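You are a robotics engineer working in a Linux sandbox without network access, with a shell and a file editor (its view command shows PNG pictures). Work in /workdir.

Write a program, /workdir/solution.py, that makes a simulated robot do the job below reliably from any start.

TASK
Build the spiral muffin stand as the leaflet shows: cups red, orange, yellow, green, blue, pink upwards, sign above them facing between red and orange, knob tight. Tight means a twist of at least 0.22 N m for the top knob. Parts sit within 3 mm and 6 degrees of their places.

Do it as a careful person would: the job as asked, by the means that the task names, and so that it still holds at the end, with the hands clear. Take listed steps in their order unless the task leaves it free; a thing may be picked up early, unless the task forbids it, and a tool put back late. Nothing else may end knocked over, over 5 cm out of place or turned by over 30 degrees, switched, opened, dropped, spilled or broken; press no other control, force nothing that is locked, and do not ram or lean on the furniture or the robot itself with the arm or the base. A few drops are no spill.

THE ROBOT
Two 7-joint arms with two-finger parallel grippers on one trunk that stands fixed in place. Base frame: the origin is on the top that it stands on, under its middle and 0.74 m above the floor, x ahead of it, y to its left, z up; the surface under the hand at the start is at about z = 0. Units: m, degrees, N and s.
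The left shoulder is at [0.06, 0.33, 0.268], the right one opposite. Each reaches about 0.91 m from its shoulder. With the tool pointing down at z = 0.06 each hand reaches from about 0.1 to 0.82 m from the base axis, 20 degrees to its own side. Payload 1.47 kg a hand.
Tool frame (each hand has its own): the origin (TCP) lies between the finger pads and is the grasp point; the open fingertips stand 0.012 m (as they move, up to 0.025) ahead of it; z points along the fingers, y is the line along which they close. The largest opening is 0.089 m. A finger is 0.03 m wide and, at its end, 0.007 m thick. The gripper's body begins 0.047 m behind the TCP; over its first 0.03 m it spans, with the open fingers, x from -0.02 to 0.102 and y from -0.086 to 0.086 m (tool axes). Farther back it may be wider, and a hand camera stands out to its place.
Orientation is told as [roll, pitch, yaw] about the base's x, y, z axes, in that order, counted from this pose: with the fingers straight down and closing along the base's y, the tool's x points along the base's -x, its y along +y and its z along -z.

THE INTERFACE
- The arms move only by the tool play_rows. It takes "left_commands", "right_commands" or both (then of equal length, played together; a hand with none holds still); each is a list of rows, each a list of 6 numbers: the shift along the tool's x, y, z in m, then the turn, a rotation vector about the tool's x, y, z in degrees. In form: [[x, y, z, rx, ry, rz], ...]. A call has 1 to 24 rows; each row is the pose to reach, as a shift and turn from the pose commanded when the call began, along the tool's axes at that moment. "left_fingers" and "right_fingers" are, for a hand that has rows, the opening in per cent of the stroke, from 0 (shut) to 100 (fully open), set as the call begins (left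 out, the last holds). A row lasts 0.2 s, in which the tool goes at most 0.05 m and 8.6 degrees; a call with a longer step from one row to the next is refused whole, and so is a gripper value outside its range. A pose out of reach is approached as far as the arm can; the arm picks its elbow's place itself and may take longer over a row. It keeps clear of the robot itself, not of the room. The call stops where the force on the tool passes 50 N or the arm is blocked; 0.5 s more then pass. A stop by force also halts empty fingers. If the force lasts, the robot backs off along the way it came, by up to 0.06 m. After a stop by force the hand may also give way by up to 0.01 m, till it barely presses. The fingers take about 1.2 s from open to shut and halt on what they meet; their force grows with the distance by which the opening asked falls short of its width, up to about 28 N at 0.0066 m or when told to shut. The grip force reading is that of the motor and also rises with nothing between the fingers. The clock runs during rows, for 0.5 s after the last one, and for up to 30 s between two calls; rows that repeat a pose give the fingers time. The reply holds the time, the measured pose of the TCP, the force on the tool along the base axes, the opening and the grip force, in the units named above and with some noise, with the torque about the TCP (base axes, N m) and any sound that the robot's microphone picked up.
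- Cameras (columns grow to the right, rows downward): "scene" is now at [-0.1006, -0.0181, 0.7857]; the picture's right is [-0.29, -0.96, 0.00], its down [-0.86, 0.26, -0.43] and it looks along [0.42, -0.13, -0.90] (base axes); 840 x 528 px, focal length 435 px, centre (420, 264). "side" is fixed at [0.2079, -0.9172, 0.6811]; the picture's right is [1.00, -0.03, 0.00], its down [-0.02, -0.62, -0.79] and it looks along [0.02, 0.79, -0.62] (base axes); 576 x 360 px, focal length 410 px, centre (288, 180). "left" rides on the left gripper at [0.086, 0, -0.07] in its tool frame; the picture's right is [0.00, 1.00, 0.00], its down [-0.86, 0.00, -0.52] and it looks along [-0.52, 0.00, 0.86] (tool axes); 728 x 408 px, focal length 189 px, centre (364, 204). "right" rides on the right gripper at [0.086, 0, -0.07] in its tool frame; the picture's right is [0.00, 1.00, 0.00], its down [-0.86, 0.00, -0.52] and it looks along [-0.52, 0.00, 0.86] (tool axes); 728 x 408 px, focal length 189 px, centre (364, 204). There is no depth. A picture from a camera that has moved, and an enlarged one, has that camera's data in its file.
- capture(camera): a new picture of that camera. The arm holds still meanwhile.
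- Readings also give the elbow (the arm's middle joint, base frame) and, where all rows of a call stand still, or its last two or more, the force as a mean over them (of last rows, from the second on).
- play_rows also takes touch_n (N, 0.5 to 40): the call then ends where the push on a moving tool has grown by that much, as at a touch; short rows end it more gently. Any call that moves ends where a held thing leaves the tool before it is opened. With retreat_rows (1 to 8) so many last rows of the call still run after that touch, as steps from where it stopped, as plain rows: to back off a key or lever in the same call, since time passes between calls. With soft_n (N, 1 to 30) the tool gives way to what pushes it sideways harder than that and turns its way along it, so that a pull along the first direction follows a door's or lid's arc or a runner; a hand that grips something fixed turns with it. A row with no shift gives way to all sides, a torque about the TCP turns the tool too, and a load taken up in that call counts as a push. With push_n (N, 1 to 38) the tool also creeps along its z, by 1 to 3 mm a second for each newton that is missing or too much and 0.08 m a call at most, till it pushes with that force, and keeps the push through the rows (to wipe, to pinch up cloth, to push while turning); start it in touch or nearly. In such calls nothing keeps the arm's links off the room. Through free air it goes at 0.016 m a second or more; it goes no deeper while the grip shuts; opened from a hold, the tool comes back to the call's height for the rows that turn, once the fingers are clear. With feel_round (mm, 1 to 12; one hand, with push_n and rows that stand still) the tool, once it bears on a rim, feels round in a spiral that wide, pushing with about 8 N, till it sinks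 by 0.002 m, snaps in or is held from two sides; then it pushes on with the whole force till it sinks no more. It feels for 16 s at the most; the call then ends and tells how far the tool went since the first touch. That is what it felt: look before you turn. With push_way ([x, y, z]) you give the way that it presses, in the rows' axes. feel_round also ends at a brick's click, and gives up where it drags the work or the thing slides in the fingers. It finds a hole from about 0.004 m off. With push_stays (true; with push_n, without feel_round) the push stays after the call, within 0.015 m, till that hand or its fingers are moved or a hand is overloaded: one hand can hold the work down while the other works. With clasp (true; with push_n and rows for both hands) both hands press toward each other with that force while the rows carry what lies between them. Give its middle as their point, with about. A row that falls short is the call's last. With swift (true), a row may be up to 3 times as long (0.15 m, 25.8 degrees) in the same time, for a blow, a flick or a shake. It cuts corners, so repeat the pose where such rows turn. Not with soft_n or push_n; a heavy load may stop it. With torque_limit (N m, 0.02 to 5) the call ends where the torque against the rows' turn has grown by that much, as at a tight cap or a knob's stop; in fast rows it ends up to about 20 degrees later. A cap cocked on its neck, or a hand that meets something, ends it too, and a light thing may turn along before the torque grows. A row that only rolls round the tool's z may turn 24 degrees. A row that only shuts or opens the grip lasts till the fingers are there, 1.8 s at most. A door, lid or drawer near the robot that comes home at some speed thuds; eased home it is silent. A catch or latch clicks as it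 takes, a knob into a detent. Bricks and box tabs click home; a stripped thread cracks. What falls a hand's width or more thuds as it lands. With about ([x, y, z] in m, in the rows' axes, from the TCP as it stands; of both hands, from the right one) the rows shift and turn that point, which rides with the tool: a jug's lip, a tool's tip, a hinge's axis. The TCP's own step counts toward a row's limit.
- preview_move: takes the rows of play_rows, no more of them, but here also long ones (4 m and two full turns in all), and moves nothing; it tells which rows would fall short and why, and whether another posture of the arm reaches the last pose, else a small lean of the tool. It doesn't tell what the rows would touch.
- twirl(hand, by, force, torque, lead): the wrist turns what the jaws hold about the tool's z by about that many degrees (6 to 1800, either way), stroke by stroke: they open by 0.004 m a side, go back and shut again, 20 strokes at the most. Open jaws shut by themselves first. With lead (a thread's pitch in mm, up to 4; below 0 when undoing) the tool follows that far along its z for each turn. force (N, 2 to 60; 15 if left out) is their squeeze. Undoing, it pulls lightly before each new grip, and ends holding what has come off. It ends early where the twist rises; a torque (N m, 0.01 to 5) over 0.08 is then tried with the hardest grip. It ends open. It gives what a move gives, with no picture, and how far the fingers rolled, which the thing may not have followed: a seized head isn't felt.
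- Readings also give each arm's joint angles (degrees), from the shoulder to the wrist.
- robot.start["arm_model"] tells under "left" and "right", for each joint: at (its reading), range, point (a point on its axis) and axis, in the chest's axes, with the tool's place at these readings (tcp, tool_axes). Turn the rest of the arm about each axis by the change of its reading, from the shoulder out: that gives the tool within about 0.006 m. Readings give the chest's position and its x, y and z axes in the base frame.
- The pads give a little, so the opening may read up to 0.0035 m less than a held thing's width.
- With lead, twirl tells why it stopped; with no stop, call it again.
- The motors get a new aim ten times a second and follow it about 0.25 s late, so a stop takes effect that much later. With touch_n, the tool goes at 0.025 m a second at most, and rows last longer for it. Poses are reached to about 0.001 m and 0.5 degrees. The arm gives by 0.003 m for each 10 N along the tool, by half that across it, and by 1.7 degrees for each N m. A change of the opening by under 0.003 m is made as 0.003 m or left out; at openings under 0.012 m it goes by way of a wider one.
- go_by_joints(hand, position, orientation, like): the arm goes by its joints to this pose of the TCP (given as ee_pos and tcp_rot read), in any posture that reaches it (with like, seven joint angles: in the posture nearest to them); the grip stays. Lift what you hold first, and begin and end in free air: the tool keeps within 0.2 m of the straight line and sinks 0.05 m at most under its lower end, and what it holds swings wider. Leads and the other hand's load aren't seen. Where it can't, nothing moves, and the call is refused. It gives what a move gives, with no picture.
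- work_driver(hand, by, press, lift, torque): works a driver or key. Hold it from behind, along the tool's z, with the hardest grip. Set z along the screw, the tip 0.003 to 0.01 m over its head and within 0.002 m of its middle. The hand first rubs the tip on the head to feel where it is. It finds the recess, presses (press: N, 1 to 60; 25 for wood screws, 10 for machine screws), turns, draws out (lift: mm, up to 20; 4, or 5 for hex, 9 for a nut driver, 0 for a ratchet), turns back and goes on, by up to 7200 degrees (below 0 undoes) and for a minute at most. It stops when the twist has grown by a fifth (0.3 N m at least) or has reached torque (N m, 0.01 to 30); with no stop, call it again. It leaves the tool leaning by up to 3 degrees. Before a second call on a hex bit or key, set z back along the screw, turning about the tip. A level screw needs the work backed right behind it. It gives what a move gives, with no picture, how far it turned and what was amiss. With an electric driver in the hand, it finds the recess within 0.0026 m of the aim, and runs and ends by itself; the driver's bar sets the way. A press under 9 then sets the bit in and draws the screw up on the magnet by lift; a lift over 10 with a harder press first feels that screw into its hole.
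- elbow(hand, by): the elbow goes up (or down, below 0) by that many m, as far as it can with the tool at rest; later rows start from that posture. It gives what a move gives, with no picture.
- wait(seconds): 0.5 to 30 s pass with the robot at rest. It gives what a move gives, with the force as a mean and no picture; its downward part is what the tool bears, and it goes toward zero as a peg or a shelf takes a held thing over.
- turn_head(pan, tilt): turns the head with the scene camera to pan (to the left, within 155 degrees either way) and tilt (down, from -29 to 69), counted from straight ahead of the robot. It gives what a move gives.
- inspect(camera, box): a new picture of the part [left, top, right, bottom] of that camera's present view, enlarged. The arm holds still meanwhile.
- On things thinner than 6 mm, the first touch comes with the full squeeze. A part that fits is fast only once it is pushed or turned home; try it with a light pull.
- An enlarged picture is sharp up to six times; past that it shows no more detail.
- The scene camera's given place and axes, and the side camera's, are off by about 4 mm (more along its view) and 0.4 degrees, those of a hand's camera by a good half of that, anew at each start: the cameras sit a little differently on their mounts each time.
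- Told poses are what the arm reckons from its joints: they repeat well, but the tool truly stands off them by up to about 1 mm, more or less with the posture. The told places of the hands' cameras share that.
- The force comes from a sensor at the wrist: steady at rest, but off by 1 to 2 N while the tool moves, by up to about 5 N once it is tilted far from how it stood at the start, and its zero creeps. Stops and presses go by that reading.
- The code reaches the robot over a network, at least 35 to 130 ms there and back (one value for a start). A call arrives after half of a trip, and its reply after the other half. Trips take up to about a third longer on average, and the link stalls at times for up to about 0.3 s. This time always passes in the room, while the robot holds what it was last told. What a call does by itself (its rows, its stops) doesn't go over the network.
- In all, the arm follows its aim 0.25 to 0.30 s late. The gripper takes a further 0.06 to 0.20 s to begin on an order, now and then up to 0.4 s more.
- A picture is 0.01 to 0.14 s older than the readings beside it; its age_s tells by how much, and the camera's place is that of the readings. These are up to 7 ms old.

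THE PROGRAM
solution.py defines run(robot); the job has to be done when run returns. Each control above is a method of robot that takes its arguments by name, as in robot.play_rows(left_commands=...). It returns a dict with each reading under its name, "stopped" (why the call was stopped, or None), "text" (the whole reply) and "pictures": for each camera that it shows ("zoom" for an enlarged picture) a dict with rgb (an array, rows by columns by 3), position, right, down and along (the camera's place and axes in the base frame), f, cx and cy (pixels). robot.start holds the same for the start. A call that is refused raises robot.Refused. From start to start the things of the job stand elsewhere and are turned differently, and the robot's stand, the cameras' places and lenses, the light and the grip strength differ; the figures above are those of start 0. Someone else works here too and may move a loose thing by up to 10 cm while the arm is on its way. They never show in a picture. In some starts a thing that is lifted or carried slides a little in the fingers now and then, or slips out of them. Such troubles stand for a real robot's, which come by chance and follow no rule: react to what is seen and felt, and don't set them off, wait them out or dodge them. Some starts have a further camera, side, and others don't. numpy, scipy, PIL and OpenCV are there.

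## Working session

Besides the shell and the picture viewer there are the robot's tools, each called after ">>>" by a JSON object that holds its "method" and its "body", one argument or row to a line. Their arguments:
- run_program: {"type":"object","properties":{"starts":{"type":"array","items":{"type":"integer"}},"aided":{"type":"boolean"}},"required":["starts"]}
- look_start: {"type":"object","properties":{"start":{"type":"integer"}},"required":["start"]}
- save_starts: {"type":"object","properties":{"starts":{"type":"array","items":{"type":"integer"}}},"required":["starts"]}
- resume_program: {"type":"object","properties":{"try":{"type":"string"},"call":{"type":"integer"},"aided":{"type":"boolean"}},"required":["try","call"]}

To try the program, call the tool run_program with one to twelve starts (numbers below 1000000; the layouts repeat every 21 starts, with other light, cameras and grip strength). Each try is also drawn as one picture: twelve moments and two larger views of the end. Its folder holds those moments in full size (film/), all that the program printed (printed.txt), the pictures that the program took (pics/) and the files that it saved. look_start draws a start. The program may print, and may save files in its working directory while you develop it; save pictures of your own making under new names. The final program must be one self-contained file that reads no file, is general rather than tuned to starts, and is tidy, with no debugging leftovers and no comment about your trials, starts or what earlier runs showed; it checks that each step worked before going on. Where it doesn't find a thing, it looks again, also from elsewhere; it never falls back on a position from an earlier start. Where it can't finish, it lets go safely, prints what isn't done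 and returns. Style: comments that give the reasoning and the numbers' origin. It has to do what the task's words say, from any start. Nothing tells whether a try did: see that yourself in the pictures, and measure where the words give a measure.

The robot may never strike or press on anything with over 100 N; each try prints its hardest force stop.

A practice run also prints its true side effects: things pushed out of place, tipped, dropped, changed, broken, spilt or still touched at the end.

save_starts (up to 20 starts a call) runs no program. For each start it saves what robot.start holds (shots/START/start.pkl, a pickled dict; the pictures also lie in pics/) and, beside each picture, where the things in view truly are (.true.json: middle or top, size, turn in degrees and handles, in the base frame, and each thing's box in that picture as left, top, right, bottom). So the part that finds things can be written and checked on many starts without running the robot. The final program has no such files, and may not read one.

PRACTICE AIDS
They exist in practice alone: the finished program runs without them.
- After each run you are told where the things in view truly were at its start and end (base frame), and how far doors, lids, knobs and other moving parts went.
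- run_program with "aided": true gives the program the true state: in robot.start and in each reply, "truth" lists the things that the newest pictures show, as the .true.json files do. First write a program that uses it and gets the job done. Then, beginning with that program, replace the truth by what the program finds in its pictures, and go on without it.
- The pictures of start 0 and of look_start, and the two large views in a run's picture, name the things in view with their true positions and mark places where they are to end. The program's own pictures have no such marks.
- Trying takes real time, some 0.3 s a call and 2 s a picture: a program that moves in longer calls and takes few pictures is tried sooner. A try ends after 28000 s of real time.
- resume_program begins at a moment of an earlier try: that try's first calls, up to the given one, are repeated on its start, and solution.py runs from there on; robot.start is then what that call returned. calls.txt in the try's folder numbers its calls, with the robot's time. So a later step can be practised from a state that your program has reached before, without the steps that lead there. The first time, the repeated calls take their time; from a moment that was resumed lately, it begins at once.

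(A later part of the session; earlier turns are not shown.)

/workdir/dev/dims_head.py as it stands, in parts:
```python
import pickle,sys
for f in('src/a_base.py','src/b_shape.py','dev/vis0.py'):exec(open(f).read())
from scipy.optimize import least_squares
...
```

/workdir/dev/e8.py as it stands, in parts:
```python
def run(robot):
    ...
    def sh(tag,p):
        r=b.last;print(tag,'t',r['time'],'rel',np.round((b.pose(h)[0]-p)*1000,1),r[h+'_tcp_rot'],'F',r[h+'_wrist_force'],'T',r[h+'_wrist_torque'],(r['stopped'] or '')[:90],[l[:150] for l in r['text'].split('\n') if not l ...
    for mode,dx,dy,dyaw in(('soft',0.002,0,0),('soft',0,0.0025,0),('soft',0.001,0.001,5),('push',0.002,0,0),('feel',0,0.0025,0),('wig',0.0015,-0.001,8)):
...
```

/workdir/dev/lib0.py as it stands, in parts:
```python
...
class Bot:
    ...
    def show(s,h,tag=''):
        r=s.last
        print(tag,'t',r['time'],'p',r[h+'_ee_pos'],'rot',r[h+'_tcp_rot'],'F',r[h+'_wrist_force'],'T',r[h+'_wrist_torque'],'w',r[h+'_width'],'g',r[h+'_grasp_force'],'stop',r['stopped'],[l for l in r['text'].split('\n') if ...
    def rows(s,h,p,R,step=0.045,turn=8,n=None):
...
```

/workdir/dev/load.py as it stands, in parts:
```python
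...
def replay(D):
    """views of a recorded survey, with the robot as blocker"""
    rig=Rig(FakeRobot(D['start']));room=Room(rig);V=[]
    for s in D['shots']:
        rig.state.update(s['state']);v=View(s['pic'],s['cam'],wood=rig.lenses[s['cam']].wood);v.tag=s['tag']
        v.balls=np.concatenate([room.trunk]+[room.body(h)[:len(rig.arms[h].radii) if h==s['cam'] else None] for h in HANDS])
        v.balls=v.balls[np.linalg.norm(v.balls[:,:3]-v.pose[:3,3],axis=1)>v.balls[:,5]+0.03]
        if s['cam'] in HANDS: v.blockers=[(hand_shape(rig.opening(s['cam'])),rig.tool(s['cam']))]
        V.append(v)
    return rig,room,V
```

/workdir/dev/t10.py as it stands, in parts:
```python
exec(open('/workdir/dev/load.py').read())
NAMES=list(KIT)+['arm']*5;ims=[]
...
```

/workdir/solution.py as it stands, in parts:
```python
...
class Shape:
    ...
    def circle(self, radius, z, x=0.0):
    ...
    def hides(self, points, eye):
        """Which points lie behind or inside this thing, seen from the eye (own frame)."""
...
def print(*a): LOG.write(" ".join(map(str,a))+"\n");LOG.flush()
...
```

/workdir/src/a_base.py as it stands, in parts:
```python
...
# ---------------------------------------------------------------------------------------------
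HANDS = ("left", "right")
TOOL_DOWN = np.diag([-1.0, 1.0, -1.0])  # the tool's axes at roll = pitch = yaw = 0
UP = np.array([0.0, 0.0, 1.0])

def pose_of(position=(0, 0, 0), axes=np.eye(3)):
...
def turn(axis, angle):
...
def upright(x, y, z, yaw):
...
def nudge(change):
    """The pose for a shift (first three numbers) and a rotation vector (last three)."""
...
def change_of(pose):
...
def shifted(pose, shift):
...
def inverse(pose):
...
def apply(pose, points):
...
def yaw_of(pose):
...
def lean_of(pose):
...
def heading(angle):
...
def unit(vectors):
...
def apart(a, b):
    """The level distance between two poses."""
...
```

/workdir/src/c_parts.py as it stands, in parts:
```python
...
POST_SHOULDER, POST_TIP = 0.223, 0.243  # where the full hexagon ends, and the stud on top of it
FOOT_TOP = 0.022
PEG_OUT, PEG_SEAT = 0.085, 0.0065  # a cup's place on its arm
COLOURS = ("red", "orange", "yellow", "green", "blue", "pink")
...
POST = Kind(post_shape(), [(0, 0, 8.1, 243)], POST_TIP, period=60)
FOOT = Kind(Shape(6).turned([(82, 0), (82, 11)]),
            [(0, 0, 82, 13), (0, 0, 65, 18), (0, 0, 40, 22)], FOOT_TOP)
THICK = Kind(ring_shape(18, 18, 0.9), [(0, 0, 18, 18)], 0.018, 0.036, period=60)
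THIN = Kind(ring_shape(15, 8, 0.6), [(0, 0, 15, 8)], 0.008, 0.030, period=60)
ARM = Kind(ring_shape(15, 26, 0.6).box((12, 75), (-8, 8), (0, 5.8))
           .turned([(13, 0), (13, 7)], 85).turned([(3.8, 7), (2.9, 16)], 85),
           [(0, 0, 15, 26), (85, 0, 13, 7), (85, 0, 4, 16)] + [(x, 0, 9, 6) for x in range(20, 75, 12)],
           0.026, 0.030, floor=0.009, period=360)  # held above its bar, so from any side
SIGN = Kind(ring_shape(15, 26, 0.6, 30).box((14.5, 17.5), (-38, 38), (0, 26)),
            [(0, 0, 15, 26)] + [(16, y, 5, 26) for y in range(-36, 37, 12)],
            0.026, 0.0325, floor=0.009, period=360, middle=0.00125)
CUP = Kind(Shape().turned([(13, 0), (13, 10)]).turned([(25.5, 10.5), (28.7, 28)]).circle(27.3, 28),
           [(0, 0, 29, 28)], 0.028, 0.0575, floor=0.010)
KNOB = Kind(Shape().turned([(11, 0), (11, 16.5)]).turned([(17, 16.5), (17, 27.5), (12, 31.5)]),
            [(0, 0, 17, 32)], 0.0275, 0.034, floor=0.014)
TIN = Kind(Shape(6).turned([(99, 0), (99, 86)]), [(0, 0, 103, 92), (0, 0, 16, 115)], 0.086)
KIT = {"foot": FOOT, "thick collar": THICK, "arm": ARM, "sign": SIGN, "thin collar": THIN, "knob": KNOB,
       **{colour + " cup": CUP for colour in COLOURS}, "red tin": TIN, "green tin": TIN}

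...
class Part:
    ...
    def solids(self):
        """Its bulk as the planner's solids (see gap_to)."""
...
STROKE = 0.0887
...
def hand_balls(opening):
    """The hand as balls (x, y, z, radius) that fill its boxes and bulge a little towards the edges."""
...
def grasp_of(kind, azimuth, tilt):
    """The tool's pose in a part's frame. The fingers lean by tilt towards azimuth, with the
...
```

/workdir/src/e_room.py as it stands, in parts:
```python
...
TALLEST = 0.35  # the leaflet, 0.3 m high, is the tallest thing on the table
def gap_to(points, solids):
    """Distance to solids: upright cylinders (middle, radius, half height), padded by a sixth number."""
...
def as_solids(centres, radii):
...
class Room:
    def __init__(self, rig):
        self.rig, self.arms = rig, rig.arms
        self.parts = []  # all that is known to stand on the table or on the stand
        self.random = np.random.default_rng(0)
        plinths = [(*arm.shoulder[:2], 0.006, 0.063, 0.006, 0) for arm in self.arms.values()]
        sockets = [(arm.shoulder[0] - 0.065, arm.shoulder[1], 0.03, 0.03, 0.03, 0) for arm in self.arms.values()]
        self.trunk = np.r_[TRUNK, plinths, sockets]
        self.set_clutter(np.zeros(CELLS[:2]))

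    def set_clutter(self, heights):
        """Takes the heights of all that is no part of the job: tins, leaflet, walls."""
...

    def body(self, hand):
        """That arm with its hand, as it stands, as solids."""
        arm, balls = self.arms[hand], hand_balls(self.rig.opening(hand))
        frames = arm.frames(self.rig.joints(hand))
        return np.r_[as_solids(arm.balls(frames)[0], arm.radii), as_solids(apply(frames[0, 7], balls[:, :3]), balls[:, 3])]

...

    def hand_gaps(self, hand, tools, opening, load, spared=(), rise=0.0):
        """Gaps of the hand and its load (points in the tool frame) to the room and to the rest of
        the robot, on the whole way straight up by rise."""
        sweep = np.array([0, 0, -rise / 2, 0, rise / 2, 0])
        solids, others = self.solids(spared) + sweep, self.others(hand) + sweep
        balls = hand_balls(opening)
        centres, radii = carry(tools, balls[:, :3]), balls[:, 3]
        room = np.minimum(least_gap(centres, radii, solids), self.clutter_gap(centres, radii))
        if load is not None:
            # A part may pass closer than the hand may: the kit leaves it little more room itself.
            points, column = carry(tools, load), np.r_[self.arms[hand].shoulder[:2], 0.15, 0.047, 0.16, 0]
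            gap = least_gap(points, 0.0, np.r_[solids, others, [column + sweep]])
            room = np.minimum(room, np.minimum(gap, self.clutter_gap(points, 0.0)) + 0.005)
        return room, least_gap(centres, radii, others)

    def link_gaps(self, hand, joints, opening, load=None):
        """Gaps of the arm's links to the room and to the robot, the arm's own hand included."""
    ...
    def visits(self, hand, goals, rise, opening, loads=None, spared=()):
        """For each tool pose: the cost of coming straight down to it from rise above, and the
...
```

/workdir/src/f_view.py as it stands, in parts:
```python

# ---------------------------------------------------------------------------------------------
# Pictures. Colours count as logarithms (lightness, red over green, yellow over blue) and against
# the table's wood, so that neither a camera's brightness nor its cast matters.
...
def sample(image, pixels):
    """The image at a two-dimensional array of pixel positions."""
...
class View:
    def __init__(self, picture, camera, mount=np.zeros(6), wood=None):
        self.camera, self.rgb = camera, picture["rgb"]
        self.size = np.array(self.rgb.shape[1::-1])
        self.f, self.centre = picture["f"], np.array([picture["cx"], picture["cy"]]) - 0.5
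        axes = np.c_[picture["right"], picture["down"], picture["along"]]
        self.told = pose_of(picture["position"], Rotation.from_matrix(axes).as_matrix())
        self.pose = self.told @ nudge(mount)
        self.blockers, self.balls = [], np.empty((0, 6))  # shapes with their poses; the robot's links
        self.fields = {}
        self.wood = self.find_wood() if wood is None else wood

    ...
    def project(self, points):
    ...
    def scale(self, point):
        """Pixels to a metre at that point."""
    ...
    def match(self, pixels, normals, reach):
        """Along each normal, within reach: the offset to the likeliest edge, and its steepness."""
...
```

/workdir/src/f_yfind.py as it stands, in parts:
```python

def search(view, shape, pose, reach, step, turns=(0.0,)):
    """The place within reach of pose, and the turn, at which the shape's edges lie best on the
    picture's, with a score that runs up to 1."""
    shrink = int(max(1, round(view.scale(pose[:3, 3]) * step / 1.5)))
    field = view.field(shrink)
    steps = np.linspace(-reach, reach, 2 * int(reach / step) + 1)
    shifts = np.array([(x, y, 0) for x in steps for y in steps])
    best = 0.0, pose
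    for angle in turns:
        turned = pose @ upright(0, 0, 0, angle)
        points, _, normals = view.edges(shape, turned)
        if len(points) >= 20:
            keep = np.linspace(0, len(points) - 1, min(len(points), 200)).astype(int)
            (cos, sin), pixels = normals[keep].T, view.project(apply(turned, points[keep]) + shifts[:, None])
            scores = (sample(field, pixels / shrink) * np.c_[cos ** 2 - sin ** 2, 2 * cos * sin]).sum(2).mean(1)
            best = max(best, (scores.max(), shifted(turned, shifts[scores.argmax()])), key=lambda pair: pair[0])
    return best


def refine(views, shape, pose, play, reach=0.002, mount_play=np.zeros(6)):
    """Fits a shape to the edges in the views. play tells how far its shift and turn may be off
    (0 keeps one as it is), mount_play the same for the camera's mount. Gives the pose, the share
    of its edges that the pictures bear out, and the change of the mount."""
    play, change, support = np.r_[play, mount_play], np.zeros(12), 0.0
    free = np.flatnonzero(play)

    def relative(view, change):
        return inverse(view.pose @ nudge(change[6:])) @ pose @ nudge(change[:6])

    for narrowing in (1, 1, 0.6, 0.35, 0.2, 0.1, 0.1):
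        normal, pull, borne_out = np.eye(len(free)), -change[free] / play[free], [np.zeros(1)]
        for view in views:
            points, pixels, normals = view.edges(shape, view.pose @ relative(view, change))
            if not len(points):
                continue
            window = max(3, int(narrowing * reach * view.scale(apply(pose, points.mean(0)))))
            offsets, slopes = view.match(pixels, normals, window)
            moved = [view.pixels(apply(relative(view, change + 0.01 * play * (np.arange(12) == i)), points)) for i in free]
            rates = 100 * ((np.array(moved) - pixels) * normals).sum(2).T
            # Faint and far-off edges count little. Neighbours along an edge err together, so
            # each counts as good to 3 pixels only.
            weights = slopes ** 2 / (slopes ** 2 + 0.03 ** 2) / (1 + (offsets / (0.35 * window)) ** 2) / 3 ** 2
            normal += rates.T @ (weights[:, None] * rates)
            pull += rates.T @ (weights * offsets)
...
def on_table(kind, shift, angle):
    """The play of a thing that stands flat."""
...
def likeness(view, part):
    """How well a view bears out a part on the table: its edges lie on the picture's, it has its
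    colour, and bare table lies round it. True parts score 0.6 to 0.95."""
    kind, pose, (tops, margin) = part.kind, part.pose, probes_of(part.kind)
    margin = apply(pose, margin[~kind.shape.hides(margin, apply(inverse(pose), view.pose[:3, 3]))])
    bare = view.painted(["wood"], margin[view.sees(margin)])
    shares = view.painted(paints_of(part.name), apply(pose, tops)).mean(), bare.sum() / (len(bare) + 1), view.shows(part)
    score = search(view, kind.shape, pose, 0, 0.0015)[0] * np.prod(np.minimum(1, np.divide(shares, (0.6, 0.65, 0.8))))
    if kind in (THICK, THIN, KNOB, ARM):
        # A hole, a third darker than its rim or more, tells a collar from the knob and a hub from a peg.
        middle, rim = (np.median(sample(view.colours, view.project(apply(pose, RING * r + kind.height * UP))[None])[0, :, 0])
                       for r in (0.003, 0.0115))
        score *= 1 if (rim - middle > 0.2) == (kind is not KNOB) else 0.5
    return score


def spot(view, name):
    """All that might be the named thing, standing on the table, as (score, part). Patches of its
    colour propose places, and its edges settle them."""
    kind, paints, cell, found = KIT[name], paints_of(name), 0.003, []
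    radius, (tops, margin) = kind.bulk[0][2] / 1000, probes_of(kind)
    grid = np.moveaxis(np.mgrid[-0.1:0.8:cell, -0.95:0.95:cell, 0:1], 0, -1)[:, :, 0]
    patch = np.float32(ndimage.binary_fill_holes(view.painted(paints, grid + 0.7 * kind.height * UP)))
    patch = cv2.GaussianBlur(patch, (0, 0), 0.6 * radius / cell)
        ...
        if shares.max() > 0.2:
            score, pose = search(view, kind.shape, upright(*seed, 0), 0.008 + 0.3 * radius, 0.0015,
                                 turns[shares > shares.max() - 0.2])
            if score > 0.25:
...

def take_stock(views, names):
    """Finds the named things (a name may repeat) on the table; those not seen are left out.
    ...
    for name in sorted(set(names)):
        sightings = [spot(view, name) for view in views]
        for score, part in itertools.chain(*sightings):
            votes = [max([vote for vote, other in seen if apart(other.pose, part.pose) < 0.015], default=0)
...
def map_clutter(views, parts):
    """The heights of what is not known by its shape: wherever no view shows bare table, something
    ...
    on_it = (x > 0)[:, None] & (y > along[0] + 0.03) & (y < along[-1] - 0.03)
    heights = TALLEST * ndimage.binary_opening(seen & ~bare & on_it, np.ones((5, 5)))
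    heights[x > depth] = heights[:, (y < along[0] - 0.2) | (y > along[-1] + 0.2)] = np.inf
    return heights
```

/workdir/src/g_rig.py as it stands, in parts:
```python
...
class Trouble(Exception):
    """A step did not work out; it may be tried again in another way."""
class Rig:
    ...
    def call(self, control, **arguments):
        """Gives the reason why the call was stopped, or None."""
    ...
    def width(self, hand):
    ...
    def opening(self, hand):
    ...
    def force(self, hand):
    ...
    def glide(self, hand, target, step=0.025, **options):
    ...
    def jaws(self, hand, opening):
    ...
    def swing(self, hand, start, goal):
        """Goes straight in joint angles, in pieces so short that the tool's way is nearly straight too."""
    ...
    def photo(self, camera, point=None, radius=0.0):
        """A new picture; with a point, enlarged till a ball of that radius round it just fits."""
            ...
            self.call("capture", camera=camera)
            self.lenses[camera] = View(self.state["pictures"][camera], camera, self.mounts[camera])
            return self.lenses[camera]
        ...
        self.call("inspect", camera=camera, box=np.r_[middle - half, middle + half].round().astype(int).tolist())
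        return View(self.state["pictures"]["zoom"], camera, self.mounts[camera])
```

View /tmp/a0.png

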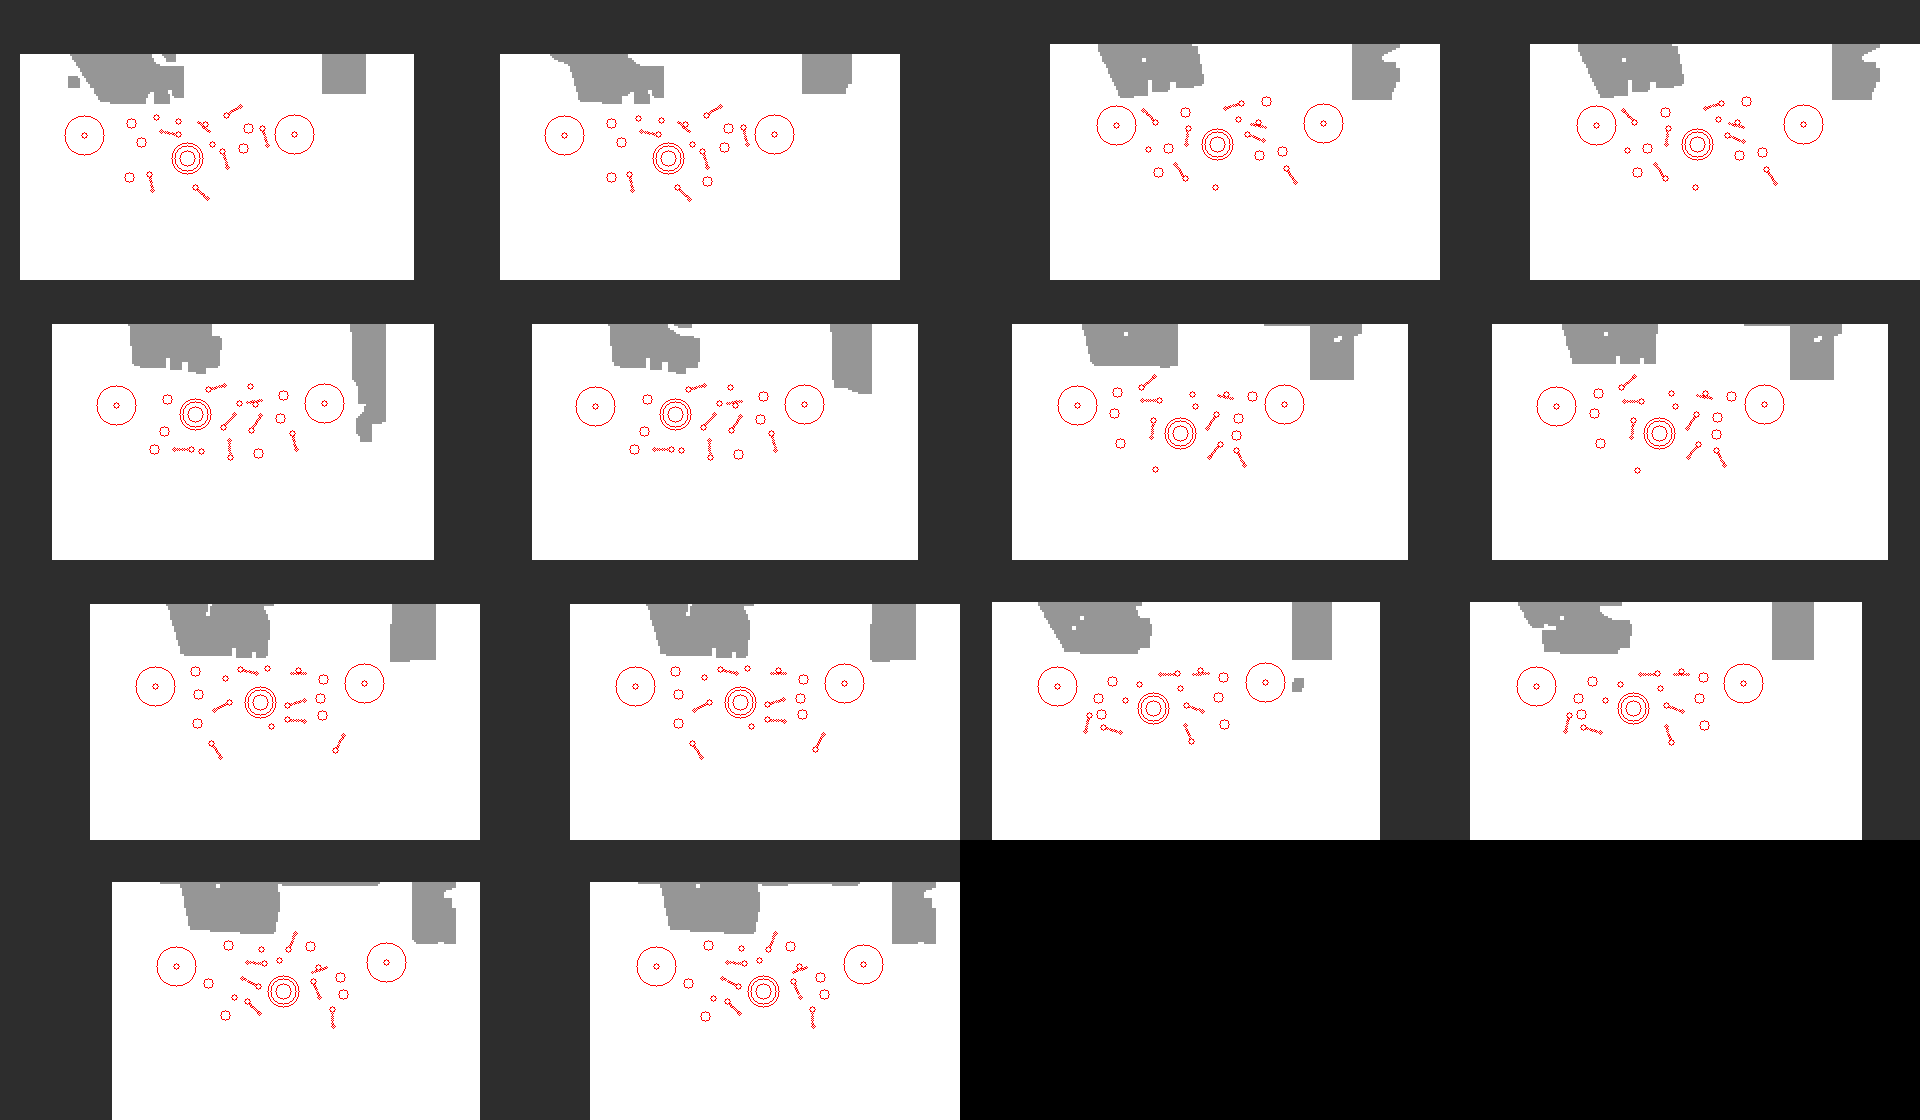

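```bash
cd /workdir && python - <<'EOF'
p='src/f_yfind.py';s=open(p).read()
s=s.replace('''    heights = TALLEST * ndimage.binary_opening(seen & ~bare & on_it, np.ones((5, 5)))
''','''    covered = ndimage.binary_opening(seen & ~bare & on_it, np.ones((5, 5)))
    heights = TALLEST * ndimage.binary_closing(covered, np.ones((7, 7)))  # some print looks like wood
''')
s=s.replace('''def spot(view, name):''','''def spot(view, name):''')
s=s.replace('''        sightings = [spot(view, name) for view in views]
''','''        for view in views:
            if name not in view.sightings:
                view.sightings[name] = spot(view, name)
        sightings = [view.sightings[name] for view in views]
''')
# general search: any list of poses, shifts in the frame's own axes
a=s.index('def search(');b=s.index('def refine(')
s=s[:a]+'''def search(view, shape, poses, reach, step, plane=np.eye(3)[:2]):
    """Shifts each pose within reach along the plane's two axes. Gives the one at which the
    shape's edges lie best on the picture's, after its score, which runs up to 1."""
    shrink = int(max(1, round(view.scale(poses[0][:3, 3]) * step / 1.5)))
    field = view.field(shrink)
    steps = np.linspace(-reach, reach, 2 * int(reach / step) + 1)
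    shifts = np.array(list(itertools.product(steps, steps))) @ plane
    best = 0.0, poses[0]
    for pose in poses:
        points, _, normals = view.edges(shape, pose)
        if len(points) >= 20:
            keep = np.linspace(0, len(points) - 1, min(len(points), 200)).astype(int)
            (cos, sin), pixels = normals[keep].T, view.project(apply(pose, points[keep]) + shifts[:, None])
            scores = (sample(field, pixels / shrink) * np.c_[cos ** 2 - sin ** 2, 2 * cos * sin]).sum(2).mean(1)
            best = max(best, (scores.max(), shifted(pose, shifts[scores.argmax()])), key=lambda pair: pair[0])
    return best


'''+s[b:]
s=s.replace("search(view, kind.shape, pose, 0, 0.0015)","search(view, kind.shape, [pose], 0, 0.0015)")
s=s.replace('''search(view, kind.shape, upright(*seed, 0), 0.008 + 0.3 * radius, 0.0015,
                                 turns[shares > shares.max() - 0.2])''','''search(view, kind.shape, poses[shares > shares.max() - 0.2], 0.008 + 0.3 * radius, 0.0015)''')
open(p,'w').write(s)

p='src/f_view.py';s=open(p).read()
s=s.replace("        self.fields = {}\n","        self.fields, self.sightings = {}, {}\n")
open(p,'w').write(s)

p='src/c_parts.py';s=open(p).read()
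s=s.replace('''# ---------------------------------------------------------------------------------------------
# The gripper''','''class Group:
    """Parts that stand firmly together, as one shape in the given frame."""

    def __init__(self, parts, frame):
        self.members = [(part.kind.shape, inverse(frame) @ part.pose) for part in parts]

    def edges(self, eye):
        found = []
        for shape, pose in self.members:
            points, tangents = shape.edges(apply(inverse(pose), eye))
            edges = np.c_[apply(pose, points), tangents @ pose[:3, :3].T]
            for other, place in self.members:
                if place is not pose:
                    edges = edges[~other.hides(apply(inverse(place), edges[:, :3]), apply(inverse(place), eye))]
            found.append(edges)
        return np.hsplit(np.concatenate(found), 2)


# ---------------------------------------------------------------------------------------------
# The gripper''')
open(p,'w').write(s)

p='src/e_room.py';s=open(p).read()
s=s.replace('''        self.random = np''','''        self.waiting = {hand: rig.joints(hand) for hand in HANDS}  # each arm's posture while the other moves
        self.random = np''')
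a=s.index('    def body(self, hand):');b=s.index('    def hand_gaps(')
s=s[:a]+'''    def body(self, hand, joints):
        """That arm's links and its open hand, as solids."""
        arm, balls = self.arms[hand], hand_balls(STROKE)
        frames = arm.frames(joints)
        return as_solids(arm.balls(frames)[0], arm.radii), as_solids(apply(frames[0, 7], balls[:, :3]), balls[:, 3])

    def others(self, hand):
        """The robot without that arm."""
        return np.concatenate([self.trunk, *self.body(OTHER[hand], self.waiting[OTHER[hand]])])

'''+s[b:]
open(p,'w').write(s)
p='src/a_base.py';s=open(p).read()
s=s.replace('''HANDS = ("left", "right")
''','''HANDS = ("left", "right")
OTHER = {"left": "right", "right": "left"}
''')
open(p,'w').write(s)

p='src/g_rig.py';s=open(p).read()
s=s.replace('''View(self.state["pictures"][camera], camera, self.mounts[camera])''','''View(self.state["pictures"][camera], camera, self.mounts[camera], lens.wood)''')
s=s.replace('''View(self.state["pictures"]["zoom"], camera, self.mounts[camera])''','''View(self.state["pictures"]["zoom"], camera, self.mounts[camera], lens.wood)''')
open(p,'w').write(s)
p='dev/load.py';s=open(p).read()
s=s.replace("[room.body(h)[:len(rig.arms[h].radii) if h==s['cam'] else None] for h in HANDS]","[b for h in HANDS for b in room.body(h,rig.joints(h))[:1 if h==s['cam'] else 2]]")
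open(p,'w').write(s)
EOF
cat > src/h_eyes.py <<'EOF'


# ---------------------------------------------------------------------------------------------
# Getting about and looking: one arm moves at a time, while the other waits out of the way.
# ---------------------------------------------------------------------------------------------
class Scout:
    def __init__(self, robot):
        self.rig = Rig(robot)
        self.room = Room(self.rig)
        self.stand = []  # the foot, its post, and what has been put on it
        self.loose = []  # the names of the parts that still belong on the table
        self.rests, self.away = {}, set(HANDS)
        self.wide_views = []

    def look(self, camera, point=None, radius=0.0, blockers=()):
        """A picture that knows what the robot and these parts hide."""
        view = self.rig.photo(camera, point, radius)
        balls = [self.room.trunk]
        for hand in HANDS:
            links, own = self.room.body(hand, self.rig.joints(hand))
            balls += [links] if hand == camera else [links, own]
        balls = np.concatenate(balls)
        view.balls = balls[gap_to(view.pose[:3, 3], balls) > 0.02]
        view.blockers = [(part.kind.shape, part.pose) for part in blockers]
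        if camera in HANDS:
            view.blockers.append((hand_shape(self.rig.opening(camera)), self.rig.tool(camera)))
        return view

    def travel(self, hand, joints, load=None):
        if OTHER[hand] in self.away:
            self.rest(OTHER[hand])
        self.away.add(hand)
        self.follow_route(hand, joints, load)

    def follow_route(self, hand, joints, load=None):
        route = self.room.route(hand, joints, load)
        trace("route", hand, None if route is None else route.round().astype(int).tolist())
        if route is None:
            raise Trouble(f"the {hand} arm found no free way")
        for start, goal in zip(route, route[1:]):
            self.rig.swing(hand, start, goal)

    def rest(self, hand):
        self.follow_route(hand, self.rests[hand])
        self.room.waiting[hand] = self.rig.joints(hand)
        self.away.discard(hand)

    def choose_rests(self):
        """Each arm waits folded upright, swivelled as far from the stand and the middle as it can."""
        for hand, arm in self.rig.arms.items():
            joints = np.array([(swivel, -20, 0, 55, 0, 145, 0) for swivel in np.arange(-90.0, 91, 15)])
            balls = arm.balls(arm.frames(joints))[:, arm.links > 0, :2]
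            space = np.minimum(np.linalg.norm(balls - self.stand[0].pose[:2, 3], axis=2), np.abs(balls[..., 1]) + 0.1).min(1)
            tools = arm.frames(joints)[:, 7]
            clear = np.minimum(self.room.hand_gaps(hand, tools, STROKE, None)[0], self.room.link_gaps(hand, joints, STROKE)[0])
            self.rests[hand] = joints[np.argmax(space + 10 * clear.clip(None, 0.035))]

    def place_camera(self, hand, eyes, axes):
        """Brings the hand's camera to whichever of these places, each with its tool axes, is easiest."""
        tools = np.array([pose_of(eye - turned @ self.rig.eyes[hand][:3, 3], turned) for eye, turned in zip(eyes, axes)])
        costs, entries = self.room.visits(hand, tools, 0.0, self.rig.opening(hand))
        costs += np.abs(entries - self.rig.joints(hand)).sum(1) / 1000
        if np.isfinite(costs.min()):
            self.travel(hand, entries[costs.argmin()])
        return np.isfinite(costs.min())

    def move_stand(self, pose):
        change = pose @ inverse(self.stand[0].pose)
        for part in self.stand:
            part.pose = change @ part.pose

    def first_look(self):
        """Finds the foot and all that is tall before the arms swing anywhere. The hands start
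        above the post's height; they go higher still and tip their cameras towards the far side."""
        rig, views = self.rig, []
        for hand in HANDS:
            x, y, z = rig.tool(hand)[:3, 3]
            rig.glide(hand, pose_of((min(x, 0.36), y, max(z, 0.42)), turn("y", 20) @ TOOL_DOWN))
            self.room.waiting[hand] = rig.joints(hand)
        self.wide_views = [self.look(camera) for camera in (*HANDS, "scene")]
        found = take_stock(self.wide_views, ["foot", "red tin", "green tin"])
        self.stand = [part for part in found if part.kind is FOOT]
        if not self.stand:
            raise Trouble("the foot is not to be seen")
        self.stand.append(Part("post", POST, self.stand[0].pose))
        self.room.parts = found + self.stand[1:]
        self.room.set_clutter(map_clutter(self.wide_views, found))
        self.choose_rests()

    def calibrate(self, hand):
        """Looks at the post from three sides. Only the right mount of the camera makes the views
        agree; the near tip tells the mount's shift, and the far foot its turn."""
        foot, views = self.stand[0], []
        if OTHER[hand] in self.away:
            self.rest(OTHER[hand])
        towards = np.degrees(np.arctan2(*(foot.pose[:2, 3] - self.rig.arms[hand].shoulder[:2])[::-1]))
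        for side in (-100, 0, 100):
            ways = towards + side + np.array([0, -15, 15, -30, 30])
            if self.place_camera(hand, foot.pose[:3, 3] + 0.39 * UP - 0.09 * heading(ways), [turn("z", way) @ TOOL_DOWN for way in ways]):
                views.append(self.look(hand, foot.pose[:3, 3] + 0.17 * UP, 0.085))
        if len(views) < 2:
            raise Trouble(f"the {hand} camera can't get round the post")
        pose, stand = foot.pose, Group(self.stand, foot.pose)
        mount_play = np.array([0.003, 0.003, 0.003, 0.3, 0.3, 0.3])  # as the robot's data tell
        for shape, reach in ((FOOT.shape, 0.012), (stand, 0.003), (stand, 0.0015)):
            if reach == 0.003 and not any(self.rig.mounts[OTHER[hand]]):
                turns = [pose @ upright(0, 0, 0, angle) for angle in range(-30, 30, 3)]
                pose = max(turns, key=lambda turned: sum(search(view, POST.shape, [turned], 0.0015, 0.0005)[0] for view in views))
            pose, support, change = refine(views, shape, pose, on_table(POST, 0.01, 5), reach, mount_play)
            for view in views:
                view.pose = view.pose @ nudge(change)
            trace("calibrate", hand, pose, support, change)
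        trace_fit("calibrate", views, stand, pose)
        if support < 0.4:
            raise Trouble("the post is not where it was seen")
        self.rig.mounts[hand] = change_of(inverse(views[0].told) @ views[0].pose)
        self.move_stand(pose)

    def survey(self, calibrating=False):
        """Finds the loose parts from half a metre up: over both halves of the table, and from
        further places for as long as one is missing."""
        tins = [part for part in self.room.parts if part.kind is TIN]
        middle = np.mean([tin.pose[1, 3] for tin in tins]) if len(tins) == 2 else 0.0
        places = [(0.27, 0.22), (0.27, -0.22), (0.1, -0.45), (0.1, 0.45), (0.1, 0.15), (0.1, -0.15),
                  (0.45, -0.2), (0.45, 0.2), (0.3, 0.5), (0.3, -0.5)]
        axes = [turn("z", yaw) @ turn("y", 15) @ TOOL_DOWN for yaw in (0, 20, -20, 160, 180, 200)]
        views, found = [], []
        for count, (x, y) in enumerate(places):
            eye = np.array([x, middle + y, 0.52])
            hand = HANDS[(y if count < 2 else eye[1]) < 0]
            if calibrating and count < 2:
                self.calibrate(hand)
            if self.place_camera(hand, [eye] * len(axes), axes):
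                views.append(self.look(hand, eye * (1, 1, 0), 0.29, self.stand[1:]))
                if calibrating and count < 2:
                    self.wide_views.append(self.look(hand))
            if count:
                found = take_stock(views, self.loose)
                if len(found) == len(self.loose):
                    break
        self.room.parts = tins + self.stand + found
        trace_stock(found, self.loose, views)
        if calibrating:
            self.room.set_clutter(map_clutter(self.wide_views, self.room.parts))
EOF
cat > src/i_job.py <<'EOF'


# ---------------------------------------------------------------------------------------------
# The job.
# ---------------------------------------------------------------------------------------------
LIFT = 0.09  # the straight way over a part on the table
HOVER = POST_TIP + 0.06  # a part's underside comes to the stand at this height
TWIST = 0.3  # N m for the knob: the 0.22 asked for, and a margin for the sensor
THREAD = 1.25  # mm, the pitch of the M8 stud


def leaflet():
    """The steps: each part's name and its pose on the foot, with x along the lowest arm."""
    arms = [upright(0, 0, FOOT_TOP + THICK.height + i * ARM.height, 60 * i) for i in range(6)]
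    top = arms[-1][2, 3] + ARM.height
    return [("thick collar", upright(0, 0, FOOT_TOP, 0)), *(("arm", pose) for pose in arms),
            *((colour + " cup", pose @ upright(PEG_OUT, 0, PEG_SEAT, 0)) for colour, pose in zip(COLOURS, arms)),
            ("sign", upright(0, 0, top, 30)), ("thin collar", upright(0, 0, top + SIGN.height, 0)),
            ("knob", upright(0, 0, top + SIGN.height + THIN.height, 0))]


@functools.cache
def grips_of(kind):
    """The ways to hold a kind: rows of azimuth and tilt, the tool's poses, and the part's outline
    in the tool's frame. What goes far down the post is held at a slant, so that the post passes
    the gripper's body; an arm's bar must not point at the camera."""
    grips = {THICK: [(azimuth, 38) for azimuth in range(0, 360, 15)],
             ARM: [(azimuth, 38) for azimuth in range(-150, 151, 10)],
             CUP: list(itertools.product(range(0, 360, 15), (0, 20, -20))),
             SIGN: list(itertools.product((90, 270), (0, 15, -15, 30)))
             }.get(kind, [(azimuth, 0) for azimuth in range(0, 360, 15)])
    grasps = np.array([grasp_of(kind, *grip) for grip in grips])
    return np.array(grips), grasps, np.array([apply(inverse(grasp), kind.shape.points[::8]) for grasp in grasps])


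def opening_for(kind):
    return round(kind.width + 0.016, 3)


@dataclass
class Plan:
    cost: float
    hand: str
    part: Part
    spin: float  # turns the part's frame, by one of its symmetries, to suit the grasp
    grasp: np.ndarray
    fetch_joints: np.ndarray
    place_joints: np.ndarray


class Job(Scout):
    def __init__(self, robot):
        super().__init__(robot)
        self.steps = leaflet()
        self.loose = [name for name, _ in self.steps]

    # ----- Planning -----

    def approaches(self, hand, kind, pose, spared):
        """The cost and the joint angles of each grip on a part at that pose, on the table or the stand."""
        _, grasps, loads = grips_of(kind)
        rise = LIFT if pose[2, 3] < 0.01 else HOVER - pose[2, 3]
        return self.room.visits(hand, pose @ grasps, rise, opening_for(kind), loads, spared)

    def bearers(self, pose):
        """What of the stand a part at that pose touches, or slides along."""
        if pose[2, 3] < 0.01:
            return []
        if apart(pose, self.stand[0].pose) < 0.02:
            return [self.stand[1], [part for part in self.stand if part.kind is not CUP][-1]]
        arms = [part for part in self.stand if part.kind is ARM]
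        return [min(arms, key=lambda arm: abs(arm.pose[2, 3] + PEG_SEAT - pose[2, 3]))]

    def plan(self, parts, target):
        """The easiest way to take one of these like parts to the target in one grip, or None."""
        kind, best = parts[0].kind, None
        grips, grasps, _ = grips_of(kind)
        spins = grips[:, None, 0] - grips[:, 0]
        same = (grips[:, None, 1] == grips[:, 1]) & (spins % (kind.period or 1) == 0)
        for hand in HANDS:
            place_costs, places = self.approaches(hand, kind, target, self.bearers(target) + parts[:len(parts) == 1])
            for part in parts if np.isfinite(place_costs.min()) else ():
                fetch_costs, fetches = self.approaches(hand, kind, part.pose, [part])
                costs = fetch_costs[:, None] + place_costs + np.abs(fetches[:, None] - places).sum(2) / 1000
                costs = np.where(same, costs + np.abs(grips[:, 1]) / 100 + 0.1 * (hand not in self.away), np.inf)
                i, j = np.unravel_index(costs.argmin(), costs.shape)
                if costs[i, j] < (best.cost if best else np.inf):
                    best = Plan(costs[i, j], hand, part, spins[i, j], grasps[j], fetches[i], places[j])
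        return best

    def choose_spiral(self):
        """The lowest arm may point along any of the post's six flats. Takes the one that leaves the
        hands most room for the cups and the sign, and turns the foot's frame to it."""
        real, costs = (self.room.parts, self.stand), []
        for yaw in range(0, 360, 60):
            self.stand, worst = list(real[1]), []
            for name, place in self.steps[:-2]:
                part = Part(name, KIT[name], self.stand[0].pose @ upright(0, 0, 0, yaw) @ place)
                self.room.parts = [tin for tin in real[0] if tin.kind is TIN] + self.stand
                if part.kind in (CUP, SIGN):
                    worst.append(min(self.approaches(hand, part.kind, part.pose, self.bearers(part.pose))[0].min() for hand in HANDS))
                self.stand.append(part)
            costs.append(np.square(worst).sum())
            trace("spiral", yaw, np.array(worst))
        self.room.parts, self.stand = real
        self.move_stand(self.stand[0].pose @ upright(0, 0, 0, 60 * np.argmin(costs)))

    # ----- Taking a part -----

    def neighbours(self, part):
        return [other for other in self.room.parts if other is not part and apart(other.pose, part.pose) < 0.16]

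    def locate(self, hand, part, reach):
        """Measures a part on the table from close by."""
        kind = part.kind
        middle = apply(part.pose, kind.shape.points.mean(0))
        view = self.look(hand, middle, np.linalg.norm(np.ptp(kind.shape.points, axis=0)) / 2 + reach, self.neighbours(part))
        turns = np.arange(-30, 30, 4) if kind.period == 60 and reach > 0.005 else (-4, 0, 4)
        pose = search(view, kind.shape, [part.pose @ upright(0, 0, 0, angle) for angle in turns], reach, 0.001)[1]
        pose, support, _ = refine([view], kind.shape, pose, on_table(kind, 0.003, 5))
        score = likeness(view, Part(part.name, kind, pose))
        trace("locate", part.name, pose, support, score, "moved", change_of(inverse(part.pose) @ pose))
        trace_fit("locate " + part.name, [view], kind.shape, pose)
        if score < 0.4:
            raise Trouble(f"the {part.name} is not where it was seen")
        part.pose = pose

    def fetch(self, plan):
        """Takes the part and lifts it. Gives its pose in the tool's frame."""
        rig, hand, part, kind = self.rig, plan.hand, plan.part, plan.part.kind
        part.pose = part.pose @ upright(0, 0, 0, plan.spin)
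        rig.jaws(hand, opening_for(kind))
        self.travel(hand, plan.fetch_joints)
        self.locate(hand, part, 0.012)
        rig.glide(hand, shifted(part.pose @ plan.grasp, (kind.height + 0.015) * UP))
        self.locate(hand, part, 0.004)
        rig.glide(hand, shifted(part.pose @ plan.grasp, (kind.height + 0.005) * UP))
        if rig.glide(hand, part.pose @ plan.grasp, 0.004, touch_n=4):
            raise Trouble(f"something is in the way of the fingers at the {part.name}")
        rig.jaws(hand, 0.0)
        trace("gripped", rig.width(hand), rig.state[hand + "_grasp_force"], rig.force(hand), "off", change_of(inverse(part.pose @ plan.grasp) @ rig.tool(hand)))
        if not -0.004 < rig.width(hand) - kind.width < 0.002:
            raise Trouble(f"the fingers did not close on the {part.name}")
        held = inverse(rig.tool(hand)) @ part.pose
        held[1, 3] -= apply(held, (kind.middle, 0, kind.height))[1]  # the fingers have centred it
        self.room.parts.remove(part)
        self.carry(hand, part, shifted(rig.tool(hand), LIFT * UP))
        return held

    def carry(self, hand, part, tool, *pace, **options):
        """A straight move with a part in the fingers. Gives the reason of a stop, or None."""
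        stop = self.rig.glide(hand, tool, *pace, **options)
        if self.rig.width(hand) < part.kind.width - 0.006:
            raise Trouble(f"the {part.name} slipped out of the fingers ({stop})")
        return stop

    def check_grip(self, hand, part, held):
        """Measures how the part sits in the fingers: between the pads it can slide and pivot."""
        tool, kind = self.rig.tool(hand), part.kind
        part.pose = tool @ held
        side = tool[:3, 1]
        frame = pose_of(apply(part.pose, kind.height * UP), np.c_[np.cross(side, part.pose[:3, 2]), side, part.pose[:3, 2]])
        frame[:3, :3] = Rotation.from_matrix(frame[:3, :3]).as_matrix()
        view, shape = self.look(hand, apply(part.pose, kind.height / 2 * UP), kind.width / 2 + 0.015), Group([part], frame)
        pose, support, _ = refine([view], shape, frame, np.array([0.001, 0.0003, 0.001, 0.3, 2, 2 * bool(kind.period)]))
        trace("in hand", part.name, change_of(inverse(frame) @ pose), support)
        trace_fit("held " + part.name, [view], shape, pose)
        part.pose = pose @ inverse(frame) @ part.pose
        return inverse(tool) @ part.pose

    # ----- Putting it on -----

    def line_up(self, hand, part, held, place):
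        """Measures the post, or a cup's arm, from two heights with the camera that measured the
        part, so that its errors cancel. Leaves the part just over it, and gives its target."""
        foot, target, views = self.stand[0], self.stand[0].pose @ place, []
        if part.kind is CUP:
            marks = self.bearers(target)
            frame, heights = marks[0].pose @ upright(PEG_OUT, 0, PEG_SEAT, 0), (0.11, 0.055)
        else:
            marks = [other for other in self.stand[1:] if other.kind in (POST, THICK, THIN, SIGN)]
            frame, heights = foot.pose @ upright(0, 0, POST_TIP - 0.01, 0), (0.065, 0.025)
        for height in heights:
            self.carry(hand, part, pose_of(frame[:3, 3] + height * UP, target[:3, :3]) @ inverse(held))
            part.pose = self.rig.tool(hand) @ held
            views.append(self.look(hand, frame[:3, 3], 0.03, [part] + [other for other in self.stand if other not in marks]))
        shape = Group(marks, frame)
        pose = search(views[0], shape, [frame], 0.006, 0.0007)[1]
        pose, support, _ = refine(views, shape, pose, np.array([0.003, 0.003, 0.001, 0, 0, 0.5]))
        trace("line up", part.name, change_of(inverse(frame) @ pose), support)
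        trace_fit("line up " + part.name, views, shape, pose)
        if support < 0.35:
            raise Trouble(f"the place for the {part.name} is not where it was seen")
        if part.kind is CUP:
            target = pose_of(pose[:3, 3], target[:3, :3])
        else:
            self.move_stand(upright(*pose[:2, 3], 0, yaw_of(pose)))
            target = shifted(foot.pose @ place, (pose[2, 3] - frame[2, 3]) * UP)
        entry = pose_of(pose[:3, 3] + 0.014 * UP, target[:3, :3])
        for _ in range(2):
            self.carry(hand, part, entry @ inverse(held))
        return target

    def lower(self, hand, part, held, seat):
        """Lets the part down till it rests at that height. The arm gives 0.15 mm a newton sideways,
        so after each stretch it moves that far with the push, and the post or peg leads it."""
        rig, zero, twists = self.rig, self.rig.force(hand), iter((4, -8, 12, -16, 20, -24))
        ease, stuck = np.zeros(3), 0
        for _ in range(40):
            tool = rig.tool(hand)
            height = (tool @ held)[2, 3]
            delicate = height > POST_SHOULDER - 0.004 or height < seat + 0.016
            goal = max(seat - 0.003, POST_SHOULDER - 0.006) if height > POST_SHOULDER - 0.004 else seat - 0.003 if delicate else max(height - 0.04, seat + 0.008)
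            stop = self.carry(hand, part, shifted(tool, ease + (goal - height) * UP), 0.0014 if delicate else 0.005, touch_n=3.5)
            push, reached = rig.force(hand) - zero, (rig.tool(hand) @ held)[2, 3]
            trace("lower", reached, push, np.array(rig.state[hand + "_wrist_torque"]), stop)
            if reached < seat + (0.002 if stop else -0.002):
                return
            ease = 0.0002 * push * (1, 1, 0)
            stuck = stuck + 1 if stop and reached > height - 0.002 else 0
            if stop:
                part.pose = rig.tool(hand) @ held
                twist = next(twists, None) if stuck > 1 and part.kind.period else 0
                if twist is None or stuck > 8:
                    break
                eased = shifted(part.pose, ease + unit(ease) * 0.0003 + 0.002 * UP) @ upright(0, 0, 0, twist)
                self.carry(hand, part, eased @ inverse(held))
                ease = np.zeros(3)
        raise Trouble(f"the {part.name} does not go down")

    def check_seat(self, hand, part, target):
        """Looks at a part that was let go: it has to sit within half the tolerance."""
        view = self.look(hand, apply(target, part.kind.shape.points.mean(0)), np.linalg.norm(np.ptp(part.kind.shape.points, axis=0)) / 2 + 0.005, self.stand)
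        play = (0.001, 0.001, 0.002, 2, 2, 0) if part.kind is CUP else (0.0003, 0.0003, 0.002, 0, 0.5, 2)
        pose, support, _ = refine([view], part.kind.shape, target, np.array(play), 0.003)
        trace("seat", part.name, change_of(inverse(target) @ pose), support)
        trace_fit("seat " + part.name, [view], part.kind.shape, pose)
        part.pose = upright(*target[:3, 3], yaw_of(pose))

    def screw_on(self, hand, part, held):
        rig = self.rig
        self.carry(hand, part, shifted(rig.tool(hand), -0.012 * UP), 0.001, touch_n=3)
        trace("knob touches", (rig.tool(hand) @ held)[2, 3])
        for _ in range(8):
            stop = rig.call("twirl", hand=hand, by=1080, force=15, torque=TWIST, lead=THREAD)
            trace("twirl", stop, rig.tool(hand)[:3, 3], rig.state["text"][:300])
            if stop:
                break

    def put_on(self, name, place):
        rig, target = self.rig, self.stand[0].pose @ place
        parts = [part for part in self.room.parts if part.name == name and part not in self.stand]
        if not parts:
            raise Trouble(f"the {name} is not to be seen")
        plan = self.plan(parts, target)
        if plan is None:
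            raise Trouble(f"no hand can take the {name} to its place")
        hand, part = plan.hand, plan.part
        trace("PLAN", name, hand, plan.cost, part.pose, "grasp", plan.grasp[:3, 2])
        held = self.fetch(plan)
        self.travel(hand, plan.place_joints, apply(held, part.kind.shape.points[::8]))
        held = self.check_grip(hand, part, held)
        target = self.line_up(hand, part, held, place)
        if part.kind is KNOB:
            self.screw_on(hand, part, held)
        else:
            self.lower(hand, part, held, target[2, 3])
            target = pose_of((rig.tool(hand) @ held)[:3, 3], target[:3, :3])
        rig.jaws(hand, opening_for(part.kind))
        rig.glide(hand, shifted(rig.tool(hand), 0.05 * UP), 0.015)
        self.check_seat(hand, part, target)
        self.stand.append(part)
        self.room.parts.append(part)
        self.loose.remove(name)
        rig.glide(hand, shifted(rig.tool(hand), max(HOVER - target[2, 3] - 0.05, 0.01) * UP))

    def build(self):
        self.first_look()
        self.survey(calibrating=True)
        self.choose_spiral()
        for name, place in self.steps:
            self.put_on(name, place)
        for hand in list(self.away):
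            self.rest(hand)


def run(robot):
    Job(robot).build()
EOF
cat > dev/hooks.py <<'EOF'


import pickle, time, traceback
_LOG = open("log.txt", "w"); _S = {"rig": None, "truth": {}, "n": 0, "t0": time.time()}
def _fmt(a):
    if isinstance(a, np.ndarray):
        if a.shape == (4, 4): return "<%.1f %.1f %.1f y%.1f l%.1f>" % (*a[:3, 3] * 1000, yaw_of(a), lean_of(a))
        if a.shape == (6,): return "[%.2f %.2f %.2f mm %.2f %.2f %.2f]" % (*a[:3] * 1000, *a[3:])
        return "[" + " ".join("%.4g" % x for x in a.ravel().round(4)) + "]"
    return "%.4g" % a if isinstance(a, (float, np.floating)) else str(a)
def trace(*a):
    r = _S["rig"]; _LOG.write("%6.1f #%d %s\n" % (r.state["time"] if r else 0, _S.get("calls", 0), " ".join(map(_fmt, a)))); _LOG.flush()
def trace_fit(tag, views, shape, pose):
    for v in views:
        im = v.rgb[..., ::-1].copy()
        for u in v.edges(shape, pose)[1]: cv2.circle(im, (int(round(u[0] * 4)), int(round(u[1] * 4))), 4, (0, 255, 0), -1, cv2.LINE_AA, 2)
        _S["n"] += 1; cv2.putText(im, "%d %s" % (_S["n"], tag), (3, 16), 0, .6, (0, 255, 255), 2); cv2.imwrite("fit%03d.jpg" % _S["n"], im, [1, 88])
    keep = [dict(rgb=cv2.imencode(".png", v.rgb)[1], f=v.f, centre=v.centre, told=v.told, pose=v.pose, wood=v.wood, camera=v.camera, balls=v.balls,
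                 blockers=[(_name_of(s), p) for s, p in v.blockers]) for v in views]
    members = [(_name_of(s), p) for s, p in getattr(shape, "members", [(shape, np.eye(4))])]
    pickle.dump(dict(tag=tag, views=keep, members=members, pose=pose, truth=_S["rig"].state.get("truth")), open("fit%03d.pkl" % _S["n"], "wb"))
def _name_of(shape):
    for n, k in {**KIT, "post": POST}.items():
        if k.shape is shape: return n
    return ("hand", [o for o in np.arange(0, 91) / 1000 if _S["hands"].get(round(o, 3)) is shape])
_S["hands"] = {}
_hand_shape = hand_shape
def hand_shape(o):
    _S["hands"][round(o, 3)] = _hand_shape(o); return _hand_shape(o)
def trace_stock(found, names, views):
    miss = list(names); [miss.remove(p.name) for p in found]; E = []
    for p in found:
        c = [t for t in _S["truth"].values() if p.name in t["name"]]
        if c: E.append(min(np.linalg.norm(np.array(t["centre"][:2]) - apply(p.pose, (0.0415 if p.name == "arm" else 0, 0, 0))[:2]) for t in c) * 1000)
    trace("stock", len(views), "views; missing", miss, "errors", np.round(E, 1))
    for v in views:
        im = v.rgb[..., ::-1].copy()
        for p in found:
            for u in v.edges(p.kind.shape, p.pose)[1][::3]: cv2.circle(im, (int(round(u[0] * 4)), int(round(u[1] * 4))), 2, (0, 255, 0), -1, cv2.LINE_AA, 2)
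        _S["n"] += 1; cv2.putText(im, "%d stock" % _S["n"], (3, 16), 0, .6, (0, 255, 255), 2); cv2.imwrite("fit%03d.jpg" % _S["n"], im, [1, 88])
_call = Rig.call
def _logged_call(self, control, **arguments):
    _S["rig"] = self; _S["calls"] = _S.get("calls", 0) + 1
    stop = _call(self, control, **arguments)
    if control in ("capture", "inspect"):
        for t in self.state.get("truth") or []: _S["truth"][(t["name"], tuple(np.round(t["centre"], 2)))] = t
    if stop and "touch" not in stop: trace("   STOP", control, stop)
    if "sound" in self.state and self.state["sound"]: trace("   SOUND", self.state.pop("sound"))
    return stop
Rig.call = _logged_call
_run = run
def run(robot):
    try: _run(robot)
    except Exception: trace(traceback.format_exc()); print("EXC", traceback.format_exc()[-300:])
    trace("END real %.0f s" % (time.time() - _S["t0"]))
EOF
cat > build.py <<'EOF'
import sys,glob,re
text=''.join(open(f).read() for f in sorted(glob.glob('/workdir/src/*.py')))
if sys.argv[1:2]==['final']:
    text=''.join(l for l in text.splitlines(True) if not re.match(r'\s*trace(_\w+)?\(',l))
else:
    text+=open('/workdir/dev/hooks.py').read()+''.join(open(f).read() for f in sys.argv[2:])
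compile(text,'solution.py','exec');open('/workdir/solution.py','w').write(text);print(text.count('\n'),'lines')
EOF
python build.py dev
```

```text
1475 lines
```

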